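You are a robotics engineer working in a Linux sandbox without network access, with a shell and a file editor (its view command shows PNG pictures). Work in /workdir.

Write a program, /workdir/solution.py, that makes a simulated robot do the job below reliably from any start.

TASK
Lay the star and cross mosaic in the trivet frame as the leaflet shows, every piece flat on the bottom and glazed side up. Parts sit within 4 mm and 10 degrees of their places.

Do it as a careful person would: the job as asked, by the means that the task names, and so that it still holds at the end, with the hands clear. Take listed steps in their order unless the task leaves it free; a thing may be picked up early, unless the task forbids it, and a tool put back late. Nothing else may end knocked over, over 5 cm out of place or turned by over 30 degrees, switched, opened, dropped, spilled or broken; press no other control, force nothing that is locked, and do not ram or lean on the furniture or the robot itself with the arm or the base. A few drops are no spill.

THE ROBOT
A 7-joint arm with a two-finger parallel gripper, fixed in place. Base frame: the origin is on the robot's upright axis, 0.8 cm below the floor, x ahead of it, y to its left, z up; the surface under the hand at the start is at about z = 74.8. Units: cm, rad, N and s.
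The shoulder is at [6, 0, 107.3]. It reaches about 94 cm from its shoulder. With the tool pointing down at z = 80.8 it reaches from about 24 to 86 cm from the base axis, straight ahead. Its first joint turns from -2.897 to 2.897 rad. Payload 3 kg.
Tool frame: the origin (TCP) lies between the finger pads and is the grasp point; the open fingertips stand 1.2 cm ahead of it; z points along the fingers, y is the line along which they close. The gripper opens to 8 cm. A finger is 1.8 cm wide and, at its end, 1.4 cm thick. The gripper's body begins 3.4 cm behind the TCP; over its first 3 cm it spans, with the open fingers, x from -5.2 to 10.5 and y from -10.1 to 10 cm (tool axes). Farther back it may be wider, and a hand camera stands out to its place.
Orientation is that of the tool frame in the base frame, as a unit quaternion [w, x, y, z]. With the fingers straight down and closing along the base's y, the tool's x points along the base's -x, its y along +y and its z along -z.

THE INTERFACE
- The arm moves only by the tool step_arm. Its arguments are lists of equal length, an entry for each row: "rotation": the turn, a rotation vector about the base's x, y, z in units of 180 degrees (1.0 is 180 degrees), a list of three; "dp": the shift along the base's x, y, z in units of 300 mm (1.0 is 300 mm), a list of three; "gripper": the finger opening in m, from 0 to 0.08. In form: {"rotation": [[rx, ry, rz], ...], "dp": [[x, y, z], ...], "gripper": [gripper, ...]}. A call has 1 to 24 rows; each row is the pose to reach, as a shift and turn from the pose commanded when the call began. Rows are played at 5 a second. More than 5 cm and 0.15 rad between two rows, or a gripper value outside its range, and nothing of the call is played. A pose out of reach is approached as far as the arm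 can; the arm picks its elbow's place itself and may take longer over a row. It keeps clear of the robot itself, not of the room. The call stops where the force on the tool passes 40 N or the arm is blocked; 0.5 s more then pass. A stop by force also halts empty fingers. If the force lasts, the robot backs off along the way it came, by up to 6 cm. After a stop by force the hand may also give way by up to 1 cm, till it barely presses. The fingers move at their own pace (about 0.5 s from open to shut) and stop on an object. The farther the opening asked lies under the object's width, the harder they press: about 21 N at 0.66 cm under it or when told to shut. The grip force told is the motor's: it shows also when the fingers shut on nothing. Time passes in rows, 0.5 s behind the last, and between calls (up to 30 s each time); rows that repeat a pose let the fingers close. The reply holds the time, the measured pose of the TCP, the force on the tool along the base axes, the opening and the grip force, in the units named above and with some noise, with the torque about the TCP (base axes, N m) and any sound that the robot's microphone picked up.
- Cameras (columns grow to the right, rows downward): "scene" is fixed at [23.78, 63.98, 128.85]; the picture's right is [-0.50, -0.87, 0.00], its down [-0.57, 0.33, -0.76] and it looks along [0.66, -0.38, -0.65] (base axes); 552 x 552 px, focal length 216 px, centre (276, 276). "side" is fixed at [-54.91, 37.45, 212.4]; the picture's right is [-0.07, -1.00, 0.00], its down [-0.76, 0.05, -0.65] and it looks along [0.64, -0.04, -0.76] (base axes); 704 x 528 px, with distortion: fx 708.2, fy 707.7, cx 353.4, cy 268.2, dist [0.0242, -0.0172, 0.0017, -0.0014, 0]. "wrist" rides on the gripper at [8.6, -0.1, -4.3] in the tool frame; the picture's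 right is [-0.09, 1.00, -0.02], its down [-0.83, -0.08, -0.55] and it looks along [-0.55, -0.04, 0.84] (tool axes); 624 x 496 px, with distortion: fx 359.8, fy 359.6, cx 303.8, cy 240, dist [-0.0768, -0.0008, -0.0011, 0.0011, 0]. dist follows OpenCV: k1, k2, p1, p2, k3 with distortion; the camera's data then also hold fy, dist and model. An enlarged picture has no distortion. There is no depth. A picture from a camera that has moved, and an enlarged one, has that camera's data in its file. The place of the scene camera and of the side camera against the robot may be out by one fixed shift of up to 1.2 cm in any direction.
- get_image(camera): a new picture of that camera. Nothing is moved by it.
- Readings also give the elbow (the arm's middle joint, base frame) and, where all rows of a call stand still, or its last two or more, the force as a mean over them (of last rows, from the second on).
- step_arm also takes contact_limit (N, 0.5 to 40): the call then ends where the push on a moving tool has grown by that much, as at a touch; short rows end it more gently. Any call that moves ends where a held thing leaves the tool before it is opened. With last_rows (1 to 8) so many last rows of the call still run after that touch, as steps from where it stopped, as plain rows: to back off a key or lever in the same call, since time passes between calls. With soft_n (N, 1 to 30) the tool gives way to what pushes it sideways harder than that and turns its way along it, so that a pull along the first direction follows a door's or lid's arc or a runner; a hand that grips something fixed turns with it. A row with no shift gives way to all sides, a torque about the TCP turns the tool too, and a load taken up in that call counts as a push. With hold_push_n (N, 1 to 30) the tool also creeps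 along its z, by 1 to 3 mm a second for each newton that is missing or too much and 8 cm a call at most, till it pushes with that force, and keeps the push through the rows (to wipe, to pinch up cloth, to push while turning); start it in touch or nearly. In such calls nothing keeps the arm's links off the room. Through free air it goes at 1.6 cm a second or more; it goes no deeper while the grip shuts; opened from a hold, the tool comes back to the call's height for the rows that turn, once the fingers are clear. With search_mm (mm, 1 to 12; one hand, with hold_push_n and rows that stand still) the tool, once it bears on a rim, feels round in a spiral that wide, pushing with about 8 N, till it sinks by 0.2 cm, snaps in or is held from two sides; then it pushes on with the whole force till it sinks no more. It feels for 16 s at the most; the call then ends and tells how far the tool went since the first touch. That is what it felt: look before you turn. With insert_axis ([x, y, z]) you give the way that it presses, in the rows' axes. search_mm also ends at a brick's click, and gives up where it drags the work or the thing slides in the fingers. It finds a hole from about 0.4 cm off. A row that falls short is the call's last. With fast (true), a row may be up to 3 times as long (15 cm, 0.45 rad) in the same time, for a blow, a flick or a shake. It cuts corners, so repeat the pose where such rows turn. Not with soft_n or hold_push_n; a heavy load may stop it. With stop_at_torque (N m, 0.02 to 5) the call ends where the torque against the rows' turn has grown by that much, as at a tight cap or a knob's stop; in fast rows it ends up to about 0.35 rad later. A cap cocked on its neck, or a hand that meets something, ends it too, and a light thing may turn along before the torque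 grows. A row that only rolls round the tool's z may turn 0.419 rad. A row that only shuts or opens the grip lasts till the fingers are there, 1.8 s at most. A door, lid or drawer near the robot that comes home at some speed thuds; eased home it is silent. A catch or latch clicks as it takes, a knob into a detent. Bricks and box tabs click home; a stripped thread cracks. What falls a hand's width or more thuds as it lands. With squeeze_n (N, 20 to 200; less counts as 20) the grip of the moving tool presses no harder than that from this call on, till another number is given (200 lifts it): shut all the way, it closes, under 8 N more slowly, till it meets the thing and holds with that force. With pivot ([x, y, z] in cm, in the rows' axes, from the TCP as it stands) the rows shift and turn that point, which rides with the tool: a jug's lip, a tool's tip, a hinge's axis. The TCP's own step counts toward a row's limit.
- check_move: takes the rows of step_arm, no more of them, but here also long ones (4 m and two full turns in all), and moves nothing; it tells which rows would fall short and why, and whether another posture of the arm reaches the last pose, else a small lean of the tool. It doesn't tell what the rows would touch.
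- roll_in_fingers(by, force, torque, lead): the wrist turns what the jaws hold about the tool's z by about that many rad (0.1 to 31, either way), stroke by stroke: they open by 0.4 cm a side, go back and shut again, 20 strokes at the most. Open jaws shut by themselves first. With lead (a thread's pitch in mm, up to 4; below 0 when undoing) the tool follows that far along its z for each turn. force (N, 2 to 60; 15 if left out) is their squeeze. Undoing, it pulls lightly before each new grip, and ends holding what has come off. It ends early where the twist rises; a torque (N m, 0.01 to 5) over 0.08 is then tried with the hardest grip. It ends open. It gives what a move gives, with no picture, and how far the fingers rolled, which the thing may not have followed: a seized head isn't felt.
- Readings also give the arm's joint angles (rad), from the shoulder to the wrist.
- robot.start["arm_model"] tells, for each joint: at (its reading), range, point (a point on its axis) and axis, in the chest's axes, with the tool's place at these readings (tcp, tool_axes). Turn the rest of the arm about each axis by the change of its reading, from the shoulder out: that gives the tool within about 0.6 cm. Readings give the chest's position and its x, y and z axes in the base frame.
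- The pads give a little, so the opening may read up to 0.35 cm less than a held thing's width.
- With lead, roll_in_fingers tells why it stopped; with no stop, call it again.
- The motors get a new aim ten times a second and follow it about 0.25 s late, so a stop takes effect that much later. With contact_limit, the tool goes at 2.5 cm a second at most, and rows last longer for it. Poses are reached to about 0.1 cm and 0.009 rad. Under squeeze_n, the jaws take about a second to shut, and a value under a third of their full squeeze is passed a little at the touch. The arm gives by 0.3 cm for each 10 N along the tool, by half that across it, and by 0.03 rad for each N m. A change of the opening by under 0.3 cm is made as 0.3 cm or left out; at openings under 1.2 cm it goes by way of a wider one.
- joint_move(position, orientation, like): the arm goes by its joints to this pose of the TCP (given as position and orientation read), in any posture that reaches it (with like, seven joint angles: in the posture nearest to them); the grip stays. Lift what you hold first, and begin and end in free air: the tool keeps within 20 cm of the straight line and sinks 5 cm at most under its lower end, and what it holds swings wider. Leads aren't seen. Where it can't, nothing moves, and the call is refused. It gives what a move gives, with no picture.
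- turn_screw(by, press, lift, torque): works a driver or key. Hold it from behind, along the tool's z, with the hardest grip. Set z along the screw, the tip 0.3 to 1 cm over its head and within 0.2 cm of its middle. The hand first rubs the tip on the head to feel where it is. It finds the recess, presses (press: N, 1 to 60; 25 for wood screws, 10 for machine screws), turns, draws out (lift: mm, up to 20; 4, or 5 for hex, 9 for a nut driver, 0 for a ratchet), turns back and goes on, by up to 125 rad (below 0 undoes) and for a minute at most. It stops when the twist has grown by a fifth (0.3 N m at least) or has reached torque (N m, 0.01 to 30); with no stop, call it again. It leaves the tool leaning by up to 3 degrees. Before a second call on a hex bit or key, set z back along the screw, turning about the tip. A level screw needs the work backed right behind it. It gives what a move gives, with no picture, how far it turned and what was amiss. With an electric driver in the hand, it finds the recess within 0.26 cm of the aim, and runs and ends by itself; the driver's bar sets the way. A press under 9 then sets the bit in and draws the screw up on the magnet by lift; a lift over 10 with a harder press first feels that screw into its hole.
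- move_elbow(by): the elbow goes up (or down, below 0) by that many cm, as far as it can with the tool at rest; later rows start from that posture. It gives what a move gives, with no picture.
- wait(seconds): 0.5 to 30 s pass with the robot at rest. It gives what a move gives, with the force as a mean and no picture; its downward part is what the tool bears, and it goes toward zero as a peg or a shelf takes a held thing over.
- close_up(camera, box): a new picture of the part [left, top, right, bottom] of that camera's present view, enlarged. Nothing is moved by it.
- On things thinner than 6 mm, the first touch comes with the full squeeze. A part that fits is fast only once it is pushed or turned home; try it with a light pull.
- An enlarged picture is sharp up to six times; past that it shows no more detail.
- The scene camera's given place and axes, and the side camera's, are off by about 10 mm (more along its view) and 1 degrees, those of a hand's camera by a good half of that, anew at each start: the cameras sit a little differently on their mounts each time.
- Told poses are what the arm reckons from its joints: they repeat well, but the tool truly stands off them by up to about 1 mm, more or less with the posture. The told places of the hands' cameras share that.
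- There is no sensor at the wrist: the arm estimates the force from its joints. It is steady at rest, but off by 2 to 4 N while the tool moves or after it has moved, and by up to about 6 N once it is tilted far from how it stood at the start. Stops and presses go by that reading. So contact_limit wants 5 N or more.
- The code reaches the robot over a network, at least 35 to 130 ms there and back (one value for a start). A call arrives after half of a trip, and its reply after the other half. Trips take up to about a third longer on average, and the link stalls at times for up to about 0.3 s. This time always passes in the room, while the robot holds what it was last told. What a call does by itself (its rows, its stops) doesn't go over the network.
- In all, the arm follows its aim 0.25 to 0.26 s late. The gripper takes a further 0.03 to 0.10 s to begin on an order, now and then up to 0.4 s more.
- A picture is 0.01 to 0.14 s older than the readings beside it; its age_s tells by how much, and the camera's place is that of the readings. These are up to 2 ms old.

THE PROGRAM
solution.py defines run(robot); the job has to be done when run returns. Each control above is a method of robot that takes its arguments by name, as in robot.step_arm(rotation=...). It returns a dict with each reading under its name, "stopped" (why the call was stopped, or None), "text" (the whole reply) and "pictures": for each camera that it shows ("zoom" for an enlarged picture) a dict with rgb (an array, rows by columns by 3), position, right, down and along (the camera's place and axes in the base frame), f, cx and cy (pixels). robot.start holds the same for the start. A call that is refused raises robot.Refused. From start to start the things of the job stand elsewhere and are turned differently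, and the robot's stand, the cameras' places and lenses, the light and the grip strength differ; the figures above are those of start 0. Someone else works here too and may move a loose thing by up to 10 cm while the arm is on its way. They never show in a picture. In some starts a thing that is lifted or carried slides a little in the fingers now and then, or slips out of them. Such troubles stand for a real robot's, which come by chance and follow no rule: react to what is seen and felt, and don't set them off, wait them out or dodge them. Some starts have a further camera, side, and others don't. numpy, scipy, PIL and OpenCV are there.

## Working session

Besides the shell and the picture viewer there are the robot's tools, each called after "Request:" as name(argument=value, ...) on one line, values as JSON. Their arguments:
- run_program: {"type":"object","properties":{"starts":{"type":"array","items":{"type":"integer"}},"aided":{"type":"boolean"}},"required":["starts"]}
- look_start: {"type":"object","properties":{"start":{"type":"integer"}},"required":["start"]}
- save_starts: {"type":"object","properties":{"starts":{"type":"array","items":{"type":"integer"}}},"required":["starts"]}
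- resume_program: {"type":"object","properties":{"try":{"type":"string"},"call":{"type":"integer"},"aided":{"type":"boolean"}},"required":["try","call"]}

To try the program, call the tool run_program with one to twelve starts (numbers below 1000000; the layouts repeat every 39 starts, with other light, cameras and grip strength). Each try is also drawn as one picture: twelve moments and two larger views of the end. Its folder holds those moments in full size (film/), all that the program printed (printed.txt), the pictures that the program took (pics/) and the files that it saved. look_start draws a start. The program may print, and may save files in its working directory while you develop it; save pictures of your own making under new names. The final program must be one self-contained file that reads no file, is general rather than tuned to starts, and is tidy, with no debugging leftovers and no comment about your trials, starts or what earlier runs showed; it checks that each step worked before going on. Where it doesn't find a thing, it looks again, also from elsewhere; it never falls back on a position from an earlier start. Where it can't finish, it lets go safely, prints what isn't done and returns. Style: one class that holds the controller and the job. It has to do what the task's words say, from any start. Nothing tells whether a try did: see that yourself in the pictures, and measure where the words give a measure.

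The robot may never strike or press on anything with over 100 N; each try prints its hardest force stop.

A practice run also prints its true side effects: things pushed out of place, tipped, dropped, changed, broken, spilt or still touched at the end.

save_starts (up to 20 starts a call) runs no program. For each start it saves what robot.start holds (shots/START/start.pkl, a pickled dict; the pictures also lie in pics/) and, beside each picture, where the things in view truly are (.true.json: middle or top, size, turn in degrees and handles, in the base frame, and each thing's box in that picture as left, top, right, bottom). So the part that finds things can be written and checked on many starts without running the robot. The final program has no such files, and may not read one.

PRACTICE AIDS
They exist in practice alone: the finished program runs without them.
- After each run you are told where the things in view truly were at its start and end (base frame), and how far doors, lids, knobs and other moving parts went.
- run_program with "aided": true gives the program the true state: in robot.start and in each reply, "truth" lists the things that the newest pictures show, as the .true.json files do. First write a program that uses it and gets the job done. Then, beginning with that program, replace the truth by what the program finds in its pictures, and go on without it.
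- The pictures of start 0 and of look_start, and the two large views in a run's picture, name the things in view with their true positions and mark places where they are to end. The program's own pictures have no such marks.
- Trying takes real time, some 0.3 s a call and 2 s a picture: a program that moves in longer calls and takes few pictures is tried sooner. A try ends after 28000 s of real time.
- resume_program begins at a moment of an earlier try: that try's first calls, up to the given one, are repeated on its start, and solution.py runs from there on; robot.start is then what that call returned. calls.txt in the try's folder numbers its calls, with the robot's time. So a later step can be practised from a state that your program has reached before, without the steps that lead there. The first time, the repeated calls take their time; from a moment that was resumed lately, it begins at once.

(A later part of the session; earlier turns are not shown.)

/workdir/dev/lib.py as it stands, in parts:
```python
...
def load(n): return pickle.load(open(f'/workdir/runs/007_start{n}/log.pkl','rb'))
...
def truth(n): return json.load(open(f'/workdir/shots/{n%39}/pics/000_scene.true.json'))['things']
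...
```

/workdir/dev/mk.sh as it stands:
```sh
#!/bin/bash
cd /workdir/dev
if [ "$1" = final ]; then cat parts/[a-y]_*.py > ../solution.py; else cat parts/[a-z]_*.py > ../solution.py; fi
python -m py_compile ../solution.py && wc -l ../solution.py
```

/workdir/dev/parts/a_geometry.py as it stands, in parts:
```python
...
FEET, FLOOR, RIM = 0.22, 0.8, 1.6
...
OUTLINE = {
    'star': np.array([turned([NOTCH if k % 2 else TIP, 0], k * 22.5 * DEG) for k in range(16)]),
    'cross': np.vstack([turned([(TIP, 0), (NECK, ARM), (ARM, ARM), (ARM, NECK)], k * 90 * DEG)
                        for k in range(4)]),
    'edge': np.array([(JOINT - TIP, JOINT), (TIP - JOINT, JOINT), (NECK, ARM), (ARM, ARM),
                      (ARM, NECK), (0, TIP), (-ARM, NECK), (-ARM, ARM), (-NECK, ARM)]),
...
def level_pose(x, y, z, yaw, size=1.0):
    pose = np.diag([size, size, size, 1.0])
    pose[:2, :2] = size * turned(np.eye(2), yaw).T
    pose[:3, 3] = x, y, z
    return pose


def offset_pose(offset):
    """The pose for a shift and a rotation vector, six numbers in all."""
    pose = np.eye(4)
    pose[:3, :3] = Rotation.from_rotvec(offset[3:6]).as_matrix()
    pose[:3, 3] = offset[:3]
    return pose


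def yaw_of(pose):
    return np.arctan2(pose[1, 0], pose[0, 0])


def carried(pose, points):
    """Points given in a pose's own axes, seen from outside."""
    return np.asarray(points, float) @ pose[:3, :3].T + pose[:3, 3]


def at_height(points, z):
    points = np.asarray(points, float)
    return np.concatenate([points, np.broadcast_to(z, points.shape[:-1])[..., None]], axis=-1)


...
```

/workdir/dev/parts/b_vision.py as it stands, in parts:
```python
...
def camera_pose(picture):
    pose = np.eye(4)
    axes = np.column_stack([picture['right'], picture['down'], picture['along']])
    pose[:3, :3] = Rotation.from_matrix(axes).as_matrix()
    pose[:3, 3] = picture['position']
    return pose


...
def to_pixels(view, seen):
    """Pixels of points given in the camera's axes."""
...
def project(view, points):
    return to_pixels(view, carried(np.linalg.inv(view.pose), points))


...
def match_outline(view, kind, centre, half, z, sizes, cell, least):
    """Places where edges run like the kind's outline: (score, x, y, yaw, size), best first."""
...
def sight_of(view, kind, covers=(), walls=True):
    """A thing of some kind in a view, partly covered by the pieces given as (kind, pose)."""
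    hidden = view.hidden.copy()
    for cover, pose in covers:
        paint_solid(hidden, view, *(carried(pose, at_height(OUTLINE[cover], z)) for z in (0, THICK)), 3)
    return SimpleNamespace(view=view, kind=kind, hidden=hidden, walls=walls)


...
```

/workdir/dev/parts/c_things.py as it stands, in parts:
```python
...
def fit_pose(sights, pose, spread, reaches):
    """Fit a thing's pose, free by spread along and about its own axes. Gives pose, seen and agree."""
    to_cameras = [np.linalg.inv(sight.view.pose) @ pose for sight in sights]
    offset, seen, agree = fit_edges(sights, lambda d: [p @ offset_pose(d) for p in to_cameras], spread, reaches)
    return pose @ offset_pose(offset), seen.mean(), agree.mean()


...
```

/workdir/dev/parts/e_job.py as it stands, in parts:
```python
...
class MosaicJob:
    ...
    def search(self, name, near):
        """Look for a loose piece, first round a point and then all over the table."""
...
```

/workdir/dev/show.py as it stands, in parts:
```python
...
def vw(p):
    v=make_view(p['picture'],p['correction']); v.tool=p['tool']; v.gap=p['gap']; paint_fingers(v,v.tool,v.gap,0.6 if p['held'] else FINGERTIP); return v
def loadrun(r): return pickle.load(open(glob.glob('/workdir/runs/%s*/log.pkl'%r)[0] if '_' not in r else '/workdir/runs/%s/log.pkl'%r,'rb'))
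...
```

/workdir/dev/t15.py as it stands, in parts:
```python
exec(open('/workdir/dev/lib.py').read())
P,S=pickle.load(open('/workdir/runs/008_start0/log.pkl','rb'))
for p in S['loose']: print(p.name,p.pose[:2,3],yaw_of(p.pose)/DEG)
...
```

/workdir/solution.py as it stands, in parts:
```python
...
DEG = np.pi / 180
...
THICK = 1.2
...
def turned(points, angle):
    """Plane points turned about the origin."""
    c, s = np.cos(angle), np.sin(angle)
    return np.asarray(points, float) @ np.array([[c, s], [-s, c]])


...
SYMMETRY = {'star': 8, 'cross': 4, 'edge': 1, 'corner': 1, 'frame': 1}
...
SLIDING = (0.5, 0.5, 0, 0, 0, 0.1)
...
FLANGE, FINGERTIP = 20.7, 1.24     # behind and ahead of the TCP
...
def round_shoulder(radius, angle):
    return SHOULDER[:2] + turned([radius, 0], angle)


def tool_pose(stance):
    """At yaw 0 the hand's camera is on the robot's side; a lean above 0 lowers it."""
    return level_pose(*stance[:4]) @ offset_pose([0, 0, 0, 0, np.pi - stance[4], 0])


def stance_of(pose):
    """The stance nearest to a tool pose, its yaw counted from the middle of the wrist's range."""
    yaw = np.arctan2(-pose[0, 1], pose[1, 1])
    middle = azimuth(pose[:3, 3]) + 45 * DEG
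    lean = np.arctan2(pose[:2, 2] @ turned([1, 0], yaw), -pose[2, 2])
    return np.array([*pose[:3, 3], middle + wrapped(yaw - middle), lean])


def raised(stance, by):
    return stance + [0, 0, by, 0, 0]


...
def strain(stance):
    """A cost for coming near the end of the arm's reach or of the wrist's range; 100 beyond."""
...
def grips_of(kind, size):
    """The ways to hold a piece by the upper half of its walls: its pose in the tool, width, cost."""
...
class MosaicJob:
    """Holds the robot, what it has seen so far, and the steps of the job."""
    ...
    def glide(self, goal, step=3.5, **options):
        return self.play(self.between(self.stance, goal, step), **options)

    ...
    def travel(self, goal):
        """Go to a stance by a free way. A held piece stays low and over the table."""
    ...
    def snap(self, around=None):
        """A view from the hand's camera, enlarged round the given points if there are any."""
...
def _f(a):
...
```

View /workdir/dev/m.png

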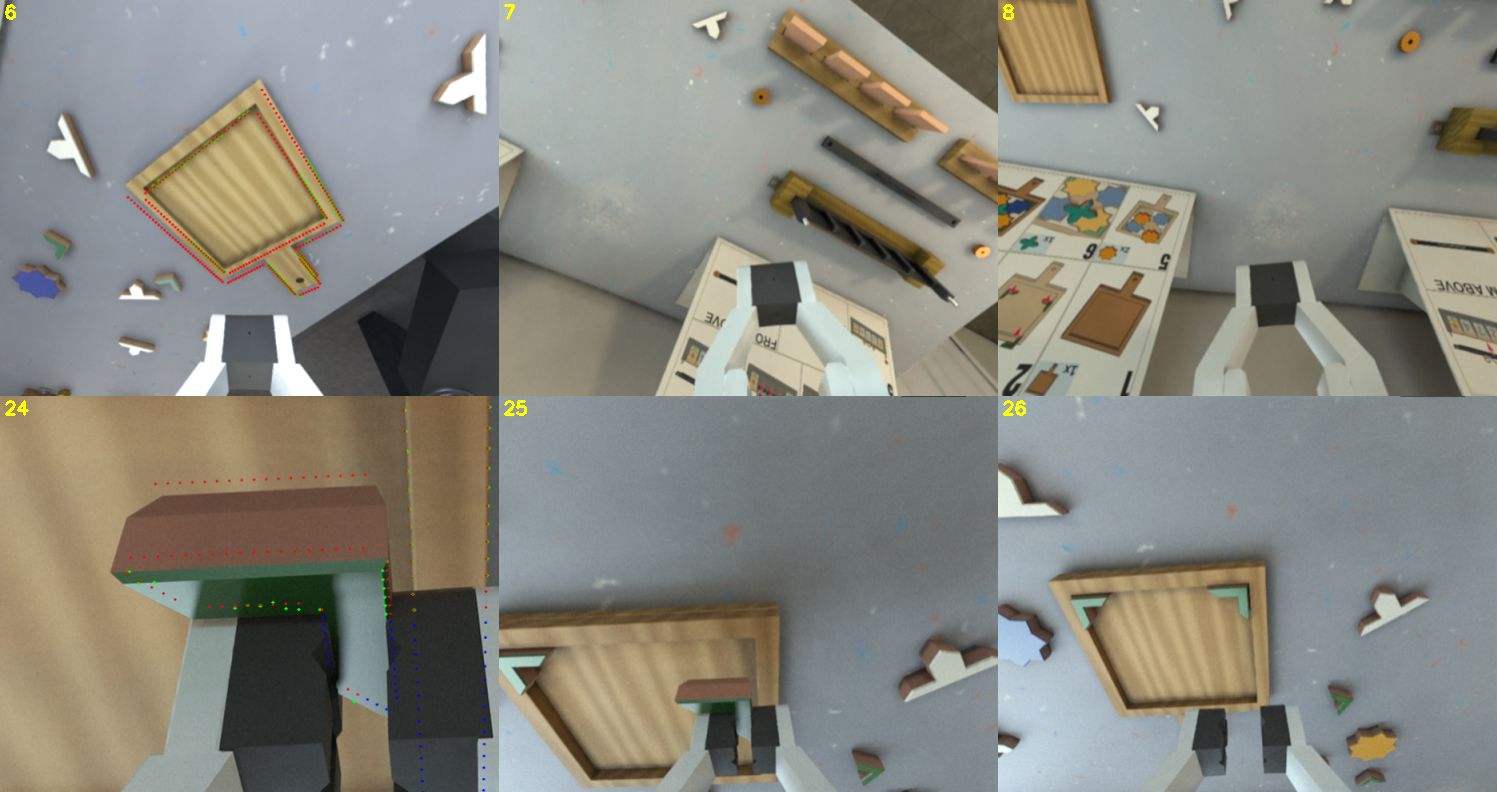

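```bash
cd /workdir && cat > dev/t16.py <<'E'
exec(open('/workdir/dev/show.py').read())
for r in ['014_start12','008_start0','014_start13','014_start10']:
    P,S=loadrun(r)
    m0=np.linalg.inv(P[0]['tool'])@camera_pose(P[0]['picture'])
    views=[vw(dict(p,correction=np.eye(4))) for p in P[2:7]]; p=P[2]; centre=p['frame'][:3,3]+[0,0,RIM]; sighted=[]
    for view in views:
        _,x,y,yaw,size=match_outline(view,'frame',centre,26,centre[2],p['size']*np.arange(0.88,1.13,0.03),0.3,0.45)[0]
        pose,_,agree=fit_pose([sight_of(view,'frame')],level_pose(x,y,p['table'],yaw,size),(1,1,1,0.03,0.03,0.1),(0.7,0.5,0.3,0.2))
        sighted.append(project(view,carried(pose,at_height(OUTLINE['frame'],RIM))))
    spread=np.array([0.5,0.5,0.7,0.01,0.01,0.01,2,2,1.5,0.1,0.1]); guess=np.r_[np.zeros(6),p['frame'][:2,3],p['table'],yaw_of(p['frame']),p['size']]
    tc=lambda n:[np.linalg.inv(v.told@offset_pose(n))@level_pose(*n[6:]) for v in views]
    def misses(sc):
        return np.r_[np.ravel(np.subtract([to_pixels(v,carried(q,at_height(OUTLINE['frame'],RIM))) for v,q in zip(views,tc(guess+sc*spread))],sighted)),sc]
    o=least_squares(misses,np.zeros(11),loss='soft_l1'); print(r,o.nfev,o.status,guess+o.x*spread); print(np.abs(o.fun[:80]).reshape(5,-1).mean(1))
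    o=least_squares(misses,np.zeros(11)); print(r,o.nfev,o.status,guess+o.x*spread); print(np.abs(o.fun[:80]).reshape(5,-1).mean(1))
E
python dev/t16.py; grep -h "fit_mount" runs/01[34]*/log.txt | cut -c1-100 | grep -c False; grep -h -B1 "fit_mount -> False" runs/01[34]*/log.txt | grep "fit frame" | sed 's/.*\] \[/[/'; python dev/show.py 014_start6 2 0.9 27 28
```

```text
014_start12 13 2 [ 0.584 -0.002  0.667  0.005 -0.01   0.003 35.449 47.699 73.215 -1.174  1.051]
[0.15  0.303 0.245 0.216 0.214]
014_start12 5 2 [ 0.581 -0.002  0.667  0.005 -0.01   0.003 35.449 47.699 73.214 -1.174  1.051]
[0.154 0.301 0.248 0.217 0.216]
008_start0 22 2 [-0.383 -0.727  0.273 -0.008 -0.007  0.006 59.184 29.214 74.718 -0.511  0.978]
[0.452 0.217 0.173 0.55  0.441]
008_start0 11 4 [-0.384 -0.731  0.273 -0.008 -0.007  0.006 59.184 29.214 74.71  -0.512  0.978]
[0.444 0.247 0.196 0.532 0.456]
014_start13 19 2 [-0.006  0.25  -0.355  0.001  0.004  0.001 50.983 32.663 74.148 -0.557  0.992]
[0.153 0.111 0.108 0.142 0.128]
014_start13 5 2 [-0.006  0.25  -0.355  0.001  0.004  0.001 50.983 32.663 74.148 -0.557  0.992]
[0.153 0.111 0.108 0.143 0.128]
014_start10 16 2 [ 0.16  -0.494 -0.995 -0.004 -0.01  -0.01  47.582 36.881 74.289 -0.75   0.964]
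[0.164 0.075 0.116 0.156 0.165]
014_start10 8 2 [ 0.16  -0.494 -0.986 -0.004 -0.01  -0.009 47.581 36.882 74.289 -0.751  0.964]
[0.166 0.089 0.117 0.163 0.166]
4
[1.   0.65 1.   1.   0.66]
[1.   1.   1.   1.   0.43]
[1.   1.   1.   0.37 1.  ]
[1.  1.  1.  0.4 1. ]
```

View /workdir/dev/m.png

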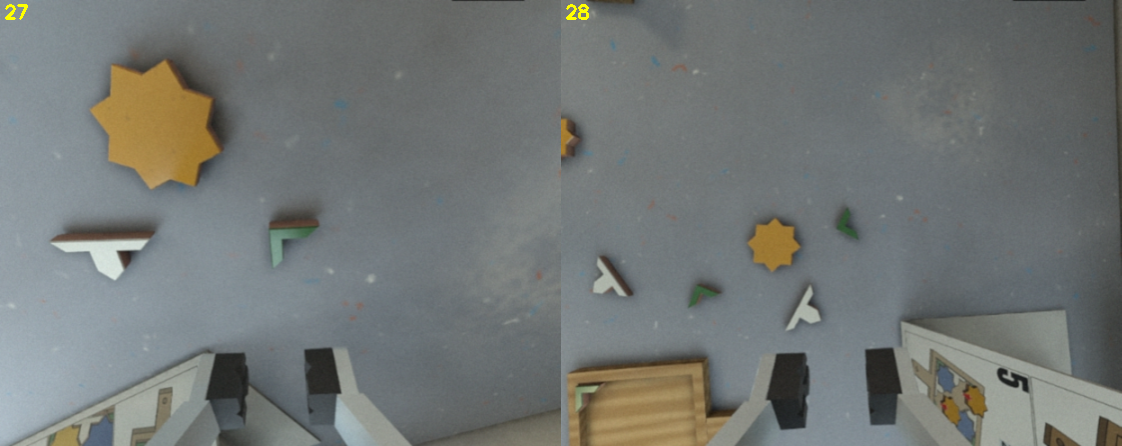

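```bash
cd /workdir && cat > dev/slides.py <<'E'
import re,sys,glob,numpy as np
for f in sorted(sum([glob.glob('/workdir/runs/%s*/log.txt'%a) for a in sys.argv[1:]],[])):
    L=open(f).read().split('\n'); out=[]; n=0
    for a,b in zip(L,L[1:]):
        if 'measure_held' in b and ' fit ' in a:
            m=re.findall(r'\[([^\]]*)\]',a); d=np.array(m[0].split(),float); n+=1
            if abs(d[0])>1.6 or abs(d[2])>.9 or abs(d[4])>.3 or float(m[2])<.8: out.append('%s %s x%.1f z%.1f p%.1f a%s'%(a.split()[0],a.split()[3],d[0],d[2],d[4]*5.73,m[2]))
        if ' lay <' in b and b.endswith('False'): out.append('LAYFALSE '+b.split()[0])
        if ' lower ' in b and '-> False' in b: out.append('SNAG '+b.split()[0])
        if ' take <' in b and b.endswith('False') and 'search' not in a: out.append('TAKEFALSE '+b.split()[0])
    if out: print(f.split('/')[-2],n,'; '.join(out[:7]))
E
python dev/slides.py 013 014; grep -h "RES" runs/014_start15/log.txt | sed 's/.*inspect <\([a-z]\).*RES P\?(\?\([^ ]*\) \?\([^ ]*\).*/\1\2,\3/' | tr '\n' ' '; echo; grep lower runs/014_start15/log.txt | head -4; grep -h plan runs/01[34]*/log.txt | sed 's/.*plan \([a-z ]*\) ->.*<P([^y]*y[^ ]* t\([0-9.]*\)) [0-9.]* [0-9.]*>, \(N\?\).*/\1 \2 \3/' | sort | uniq -c | tr '\n' ';'
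```

```text
013_start0 13 TAKEFALSE 423.1
013_start1 4 175.4 corner x-0.2 z0.4 p-3.2 a1.
013_start3 3 TAKEFALSE 197.1; TAKEFALSE 217.5; TAKEFALSE 219.9; TAKEFALSE 222.4; TAKEFALSE 224.8; TAKEFALSE 227.4; TAKEFALSE 229.9
014_start10 13 TAKEFALSE 218.1
014_start14 15 LAYFALSE 97.0
014_start15 13 101.5 corner x0.0 z-0.2 p2.4 a0.69; 169.8 corner x2.0 z0.7 p-4.1 a0.86
014_start3 13 TAKEFALSE 444.1; 458.7 edge x-1.7 z-0.8 p-1.1 a0.88; 579.2 star x0.4 z1.0 p-0.1 a0.81; TAKEFALSE 665.1
014_start6 2 148.2 corner x0.5 z0.4 p-3.7 a0.92
014_start7 7 TAKEFALSE 362.0; TAKEFALSE 365.6; TAKEFALSE 369.3; TAKEFALSE 372.8; TAKEFALSE 376.4; TAKEFALSE 379.8; TAKEFALSE 383.1
014_start8 9 366.8 edge x2.4 z0.7 p-5.4 a0.82
c-0.02,-0.08 c-0.01,-0.04 c-0.00,-0.13 c0.16,-0.03 e0.09,-0.07 e0.03,-0.12 e0.03,-0.03 e-0.17,0.03 b-0.01,-0.05 b0.01,-0.03 y0.09,-0.09 y0.04,-0.00 c0.05,-0.00 c-0.00,-0.02 c-0.08,-0.03 c-0.01,-0.11 c0.12,0.04 e0.04,-0.05 e0.05,-0.10 e-0.15,0.03 e-0.00,-0.02 b0.02,-0.03 b-0.02,-0.05 y0.08,-0.08 y0.07,-0.01 c0.06,-0.03 
 110.8 c78 lower S(67.47 28.85 77.25 y58.2 l-5.8) 0.07 -> True off mm [-0.33  0.44  0.1 ]
 143.9 c105 lower S(56.89 35.10 76.95 y58.2 l0.3) 0.31 -> True off mm [0.41 0.26 0.34]
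 178.0 c133 lower S(71.54 38.96 77.02 y148.0 l-4.1) 0.28 -> True off mm [-0.31  0.52 -0.02]
 211.6 c161 lower S(61.70 42.96 77.01 y238.2 l-9.8) 0.40 -> True off mm [-0.16 -0.21  0.  ]
     23 blue star 0.0 ;      2 blue star 10.0 ;     79 corner 0.0 ;     29 corner 10.0 ;      1 corner 28.0 ;      1 corner 28.0 N;      9 cross 0.0 ;      2 cross 10.0 ;      1 cross 20.0 ;      1 cross 28.0 N;     63 edge 0.0 ;      3 edge 10.0 ;      1 edge 20.0 ;      2 edge 35.0 N;     26 yellow star 0.0 ;
```

```bash
cd /workdir && cat > dev/res.py <<'E'
import re,sys,glob,numpy as np
R={}
for f in sorted(sum([glob.glob('/workdir/runs/%s*/log.txt'%a) for a in sys.argv[1:]],[])):
    lo=None
    for l in open(f):
        if ' lower ' in l:
            m=re.search(r'y([-\d.]+) l([-\d.]+).*?\) ([-\d.]+) -> \w+ off mm \[(.*)\]',l); lo=(float(m[1]),float(m[2]),float(m[3]),np.array(m[4].split(),float))
        if 'locate_frame -> True' in l: m=re.search(r'P\((\S+) (\S+) (\S+) y(\S+)',l); Fp,F=(F if 'F' in dir() else None),np.array(m.groups(),float)
        if 'RES P' in l and lo:
            m=re.search(r'<([a-z ]+) P\(\S+ \S+ \S+ y(\S+).*RES P\((\S+) (\S+) \S+ y(\S+)',l); k=m[1].split()[-1]
            rot=lambda v,a:np.array([[np.cos(a),-np.sin(a)],[np.sin(a),np.cos(a)]])@v
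            a=np.radians(float(m[2])+F[3]-lo[0]); e=10*rot(np.array([float(m[3]),float(m[4])]),a); o=rot(lo[3][:2],-np.radians(lo[0])); df=10*rot((F-Fp)[:2],-np.radians(lo[0]))
            R.setdefault(k+(' touch' if lo[2]<0 else ' drop'),[]).append(np.r_[e,float(m[5]),o,lo[3][2],e-o,df,10*(F-Fp)[2]]); lo=None
np.set_printoptions(precision=2,suppress=True,linewidth=200)
print('res xy yaw | off xyz | res-off | dframe xyz  (tool yaw axes, mm)')
for k,v in R.items(): print(k,len(v),'\n mean',np.mean(v,0),'\n std ',np.std(v,0))
E
python dev/res.py 013 014
```

```text
res xy yaw | off xyz | res-off | dframe xyz  (tool yaw axes, mm)
corner drop 64 
 mean [ 0.02 -0.18  0.01  0.02 -0.04  0.1  -0.   -0.14  0.09  0.02  0.01] 
 std  [0.61 0.6  0.71 0.33 0.31 0.31 0.63 0.63 0.22 0.21 0.13]
edge touch 34 
 mean [-0.44 -0.1  -0.06  0.04 -0.04  0.83 -0.48 -0.06  0.16 -0.02 -0.04] 
 std  [0.42 0.47 0.29 0.34 0.31 0.26 0.36 0.31 0.23 0.16 0.13]
edge drop 21 
 mean [-0.27 -0.12 -0.12  0.03 -0.13  0.16 -0.3   0.01  0.08 -0.02  0.02] 
 std  [0.72 0.37 0.26 0.31 0.33 0.33 0.56 0.28 0.31 0.22 0.08]
star drop 49 
 mean [ 0.02 -0.04  0.07 -0.06 -0.06  0.03  0.09  0.02  0.04  0.02 -0.01] 
 std  [0.38 0.33 0.3  0.27 0.32 0.33 0.36 0.29 0.21 0.2  0.13]
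cross drop 11 
 mean [ 0.23 -0.11  0.09  0.17 -0.16 -0.06  0.06  0.05  0.05 -0.1   0.05] 
 std  [0.25 0.3  0.28 0.24 0.26 0.39 0.4  0.23 0.14 0.15 0.09]
```

```bash
cd /workdir && awk '$1>436 && $1<445' runs/014_start3/log.txt | cut -c1-220 | tail -7; cat > dev/t17.py <<'E'
exec(open('/workdir/dev/lib.py').read())
for kind in ('corner','edge','star','cross'):
    G=grips_of(kind,1.0); mid=np.array({'edge':(0,1.58),'corner':(1.53,1.53)}.get(kind,(0,0))); out=[]
    for yaw in range(0,360//SYMMETRY[kind],15):
        r=94
        while r>70 and min(strain(stance_of(level_pose(*(round_shoulder(r,0)-turned(mid,yaw*DEG)),73.3,yaw*DEG)@np.linalg.inv(g.held))) for g in G)>=100: r-=.5
        out.append(r)
    print(kind,out)
R=sorted((round(float(np.hypot(t['centre'][0]-6,t['centre'][1])),1),n,t['name'][:4]) for n in range(39) for t in truth(n) if t['name'].split()[0] in OUTLINE); print(R[-12:],R[:6])
E
python dev/t17.py; dev/mk.sh; grep -n "inspect" runs/013_start0/log.txt | sed -n 5p | cut -c1-60; cat >> solution.py <<'E'
def _work(self):
    P,S=pickle.load(open('/workdir/runs/013_start0/log.pkl','rb'))
    for k in 'correction table size frame leaflet bare margin standing slots'.split(): setattr(self,k,S[k])
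    self.opening=0
    for slot,spot,tyaw in ((self.slots[0],(1,1),45),(self.slots[4],(0,1.3),0)):
        pose=self.frame@slot.place
        def look(pose):
            v=self.snap(); f=self.frame; self.frame=fit_pose([sight_of(v,'frame')],f,(.5,.5,.03,0,0,.05),(.4,.25,.15,.1))[0]
            return fit_pose([sight_of(v,slot.kind,walls=False)],pose,SLIDING,(.6,.4,.3,.2,.1))[0],(self.frame-f)[:2,3]
        def st(pose): return min((stance_of(level_pose(*carried(pose,[*spot,THICK]),yaw_of(pose)+(tyaw+a)*DEG)@tool_pose([0,0,FINGERTIP,0,0])) for a in (0,180)),key=lambda s:abs(s[3]-1))
        self.travel(raised(st(pose),6)); pose,_=look(pose)
        for press,d in ((.1,(.3,.3,0)),(.1,(0,0,0)),(.2,(.3,.3,.1)),(.2,(0,0,0)),(.1,(0,.4,.15)),(.1,(0,0,0))):
            want=self.frame@slot.place@level_pose(d[0],d[1],0,d[2]); a,b=st(pose),st(want)
            self.glide(raised(a,.8)); self.glide(raised(a,-press),.15); F=self.reading['force']; self.glide(raised(b,-press),.1); F2=self.reading['force']; self.glide(raised(b,6),1)
            pose,df=look(want); e=np.linalg.inv(want)@pose
            print(slot.kind,press,d,'miss',_f(e),'frame',df,F,F2)
MosaicJob.work=_work
def _score(*a): pass
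_init=MosaicJob.__init__
def _i(self,robot):
    robot.start=dict(robot.r.wait(seconds=.5),pictures=robot.r.get_image(camera='wrist')['pictures']); _init(self,robot)
MosaicJob.__init__=_i
E
```

```text
 442.5 c334 !! STOP S(92.06 13.09 75.34 y188.4 l-35.0) at S(92.07 13.13 75.62 y188.6 l-34.8) stopped in row 11: the force on the tool changed by as much as was asked; the commanded pose now lies on the row's line, as far
 444.1 c335    move S(92.07 13.13 79.62 y188.6 l-34.8) err [ 0.1 -0.1  0.7] [0. 0.] gap 3.16 F [1.20, -0.80, 1.00] j [-0.01, 1.30, 0.27]
 444.1 c335 take <edge P(90.71 12.90 73.60 y-81.0 t0.0)> <P(-2.03 0.00 0.69 y90.0 t35.0) 1.72 14.77> -> False
 444.1 c335 lay_one edge -> None
 444.1 c335 search edge None -> True
 444.1 c335 plan edge -> [<edge P(90.80 12.91 73.60 y-81.6 t0.0)>, <P(-2.03 0.00 0.69 y90.0 t35.0) 1.72 14.77>, None, None]
 444.9 c336    move S(92.07 13.13 82.60 y188.6 l-34.8) err [-0.3   0.3  -0.95] [0. 0.] gap 3.16 F [1.00, -2.10, 1.10] j [-0.03, 1.23, 0.28]
corner [87.5, 87.0, 84.0, 86.5, 87.5, 88.0, 88.0, 87.5, 82.5, 84.5, 86.5, 87.5, 88.0, 88.0, 82.5, 84.0, 86.0, 87.0, 87.5, 87.5, 84.0, 86.0, 87.0, 87.5]
edge [88.0, 87.5, 83.0, 85.5, 87.0, 88.0, 88.0, 88.0, 83.0, 85.5, 86.5, 87.5, 88.0, 87.5, 83.0, 85.0, 86.5, 87.0, 87.5, 87.0, 83.0, 85.5, 86.5, 87.5]
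star [87.0, 87.5, 87.5]
cross [85.5, 86.5, 87.5, 88.0, 87.5, 83.0]
[(84.0, 38, 'star'), (84.2, 26, 'corn'), (84.5, 19, 'edge'), (85.5, 18, 'edge'), (86.0, 36, 'edge'), (86.1, 18, 'edge'), (86.1, 34, 'star'), (86.3, 32, 'edge'), (86.9, 18, 'corn'), (87.4, 3, 'edge'), (88.3, 3, 'cros'), (88.3, 7, 'edge')] [(30.8, 37, 'corn'), (31.3, 31, 'edge'), (31.7, 35, 'edge'), (32.1, 8, 'star'), (33.0, 31, 'corn'), (33.5, 28, 'star')]
1226 ../solution.py
259: 250.8 c189 inspect <edge P(0.00 -6.40 0.80 y0.0 t0.0)> 
```

Request:
resume_program(try="runs/013_start0", call=189, aided=true)

```text
start 0: the program ran to its end; ended at 350 s after 84 calls; force stops 0; side effects: none; picture: runs/015_start0/film.png
truly, at the start (base frame, cm): trivet frame middle [57.5, 26.3, 75.6], turned -29.0 degrees; corner piece middle [35.5, 34.4, 75.4], turned -23.0 degrees; edge piece middle [46.5, 63.6, 75.4], turned 100.0 degrees; star piece middle [27.9, 42.4, 75.4], turned 152.0 degrees; corner piece middle [71.1, 42.0, 75.4], turned 16.0 degrees; edge piece middle [67.1, 11.6, 75.4], turned -110.0 degrees; star piece middle [40.8, 31.4, 75.4], turned -47.0 degrees; corner piece middle [65.6, 1.9, 75.4], turned -161.0 degrees; edge piece middle [73.1, 7.6, 75.4], turned -27.0 degrees; star piece middle [56.5, 45.8, 75.4], turned -3.0 degrees; corner piece middle [75.2, -7.2, 75.4], turned -164.0 degrees; edge piece middle [46.8, 18.9, 75.4], turned -106.0 degrees; star piece middle [43.3, 48.3, 75.4], turned 153.0 degrees; cross piece middle [73.5, 18.3, 75.4], turned -155.0 degrees
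truly, at the end (base frame, cm): trivet frame middle [57.5, 26.3, 75.6], turned -29.0 degrees; corner piece middle [61.0, 22.7, 76.2], turned 60.0 degrees; edge piece middle [56.8, 25.1, 76.2], turned -28.0 degrees; star piece middle [27.9, 42.4, 75.4], turned 152.0 degrees; corner piece middle [65.6, 31.1, 76.2], turned 151.0 degrees; edge piece middle [67.1, 11.6, 75.4], turned -110.0 degrees; star piece middle [40.8, 31.4, 75.4], turned -47.0 degrees; corner piece middle [52.7, 27.4, 76.2], turned -29.0 degrees; edge piece middle [73.1, 7.6, 75.4], turned -27.0 degrees; star piece middle [56.5, 45.8, 75.4], turned -3.0 degrees; corner piece middle [57.4, 35.7, 76.2], turned -119.0 degrees; edge piece middle [46.8, 18.9, 75.4], turned -106.0 degrees; star piece middle [43.3, 48.3, 75.4], turned 153.0 degrees; cross piece middle [73.5, 18.3, 75.4], turned -155.0 degrees; leaflet middle [81.1, 52.5, 88.4], turned -41.0 degrees
corner 0.1 (0.3, 0.3, 0) miss P(0.07 0.05 0.00 y-0.2 t0.0) frame [0.03 0.  ] [-1.8, -0.1, 6.9] [-3.1, 0.9, 5.3]
corner 0.1 (0, 0, 0) miss P(-0.05 0.01 0.00 y-0.2 t0.0) frame [-0.03  0.01] [-1.5, 0.5, 4.5] [1.4, 1.8, 4.5]
corner 0.2 (0.3, 0.3, 0.1) miss P(0.05 0.04 0.00 y-0.3 t0.0) frame [ 0.02 -0.02] [-2.5, -0.9, 7.0] [-2.3, -2.8, 6.8]
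corner 0.2 (0, 0, 0) miss P(0.03 -0.01 0.00 y0.3 t0.0) frame [-0.01  0.02] [-2.7, -1.5, 5.4] [1.0, 2.6, 6.2]
corner 0.1 (0, 0.4, 0.15) miss P(0.15 -0.09 0.00 y-2.8 t0.0) frame [ 0.   -0.01] [-2.4, -0.8, 5.6] [-1.4, -2.0, 5.3]
corner 0.1 (0, 0, 0) miss P(0.04 -0.03 0.00 y0.3 t0.0) frame [-0.02 -0.  ] [-1.8, -0.4, 5.9] [0.1, 1.6, 5.3]
edge 0.1 (0.3, 0.3, 0) miss P(0.02 0.02 0.00 y0.1 t0.0) frame [ 0.   -0.03] [-1.5, -1.8, 5.3] [-1.8, -1.4, 4.7]
edge 0.1 (0, 0, 0) miss P(0.03 -0.04 0.00 y0.1 t0.0) frame [-0.    0.01] [-1.6, -0.8, 5.1] [0.4, 0.6, 4.4]
edge 0.2 (0.3, 0.3, 0.1) miss P(-0.03 -0.00 0.00 y-0.2 t0.0) frame [-0.   -0.01] [-5.6, -1.1, 5.3] [-4.6, -1.4, 4.2]
edge 0.2 (0, 0, 0) miss P(0.10 -0.07 0.00 y1.3 t0.0) frame [-0.02 -0.02] [-2.0, -1.3, 5.2] [1.2, 0.2, 3.3]
edge 0.1 (0, 0.4, 0.15) miss P(0.01 -0.05 0.00 y-0.2 t0.0) frame [0.03 0.02] [-1.0, -0.3, 6.0] [0.3, -1.1, 2.5]
edge 0.1 (0, 0, 0) miss P(0.06 -0.03 0.00 y1.5 t0.0) frame [-0.02  0.02] [-1.2, -1.1, 3.8] [-2.1, 1.4, 6.5]
cpu 1 pics 14 stops 0
```

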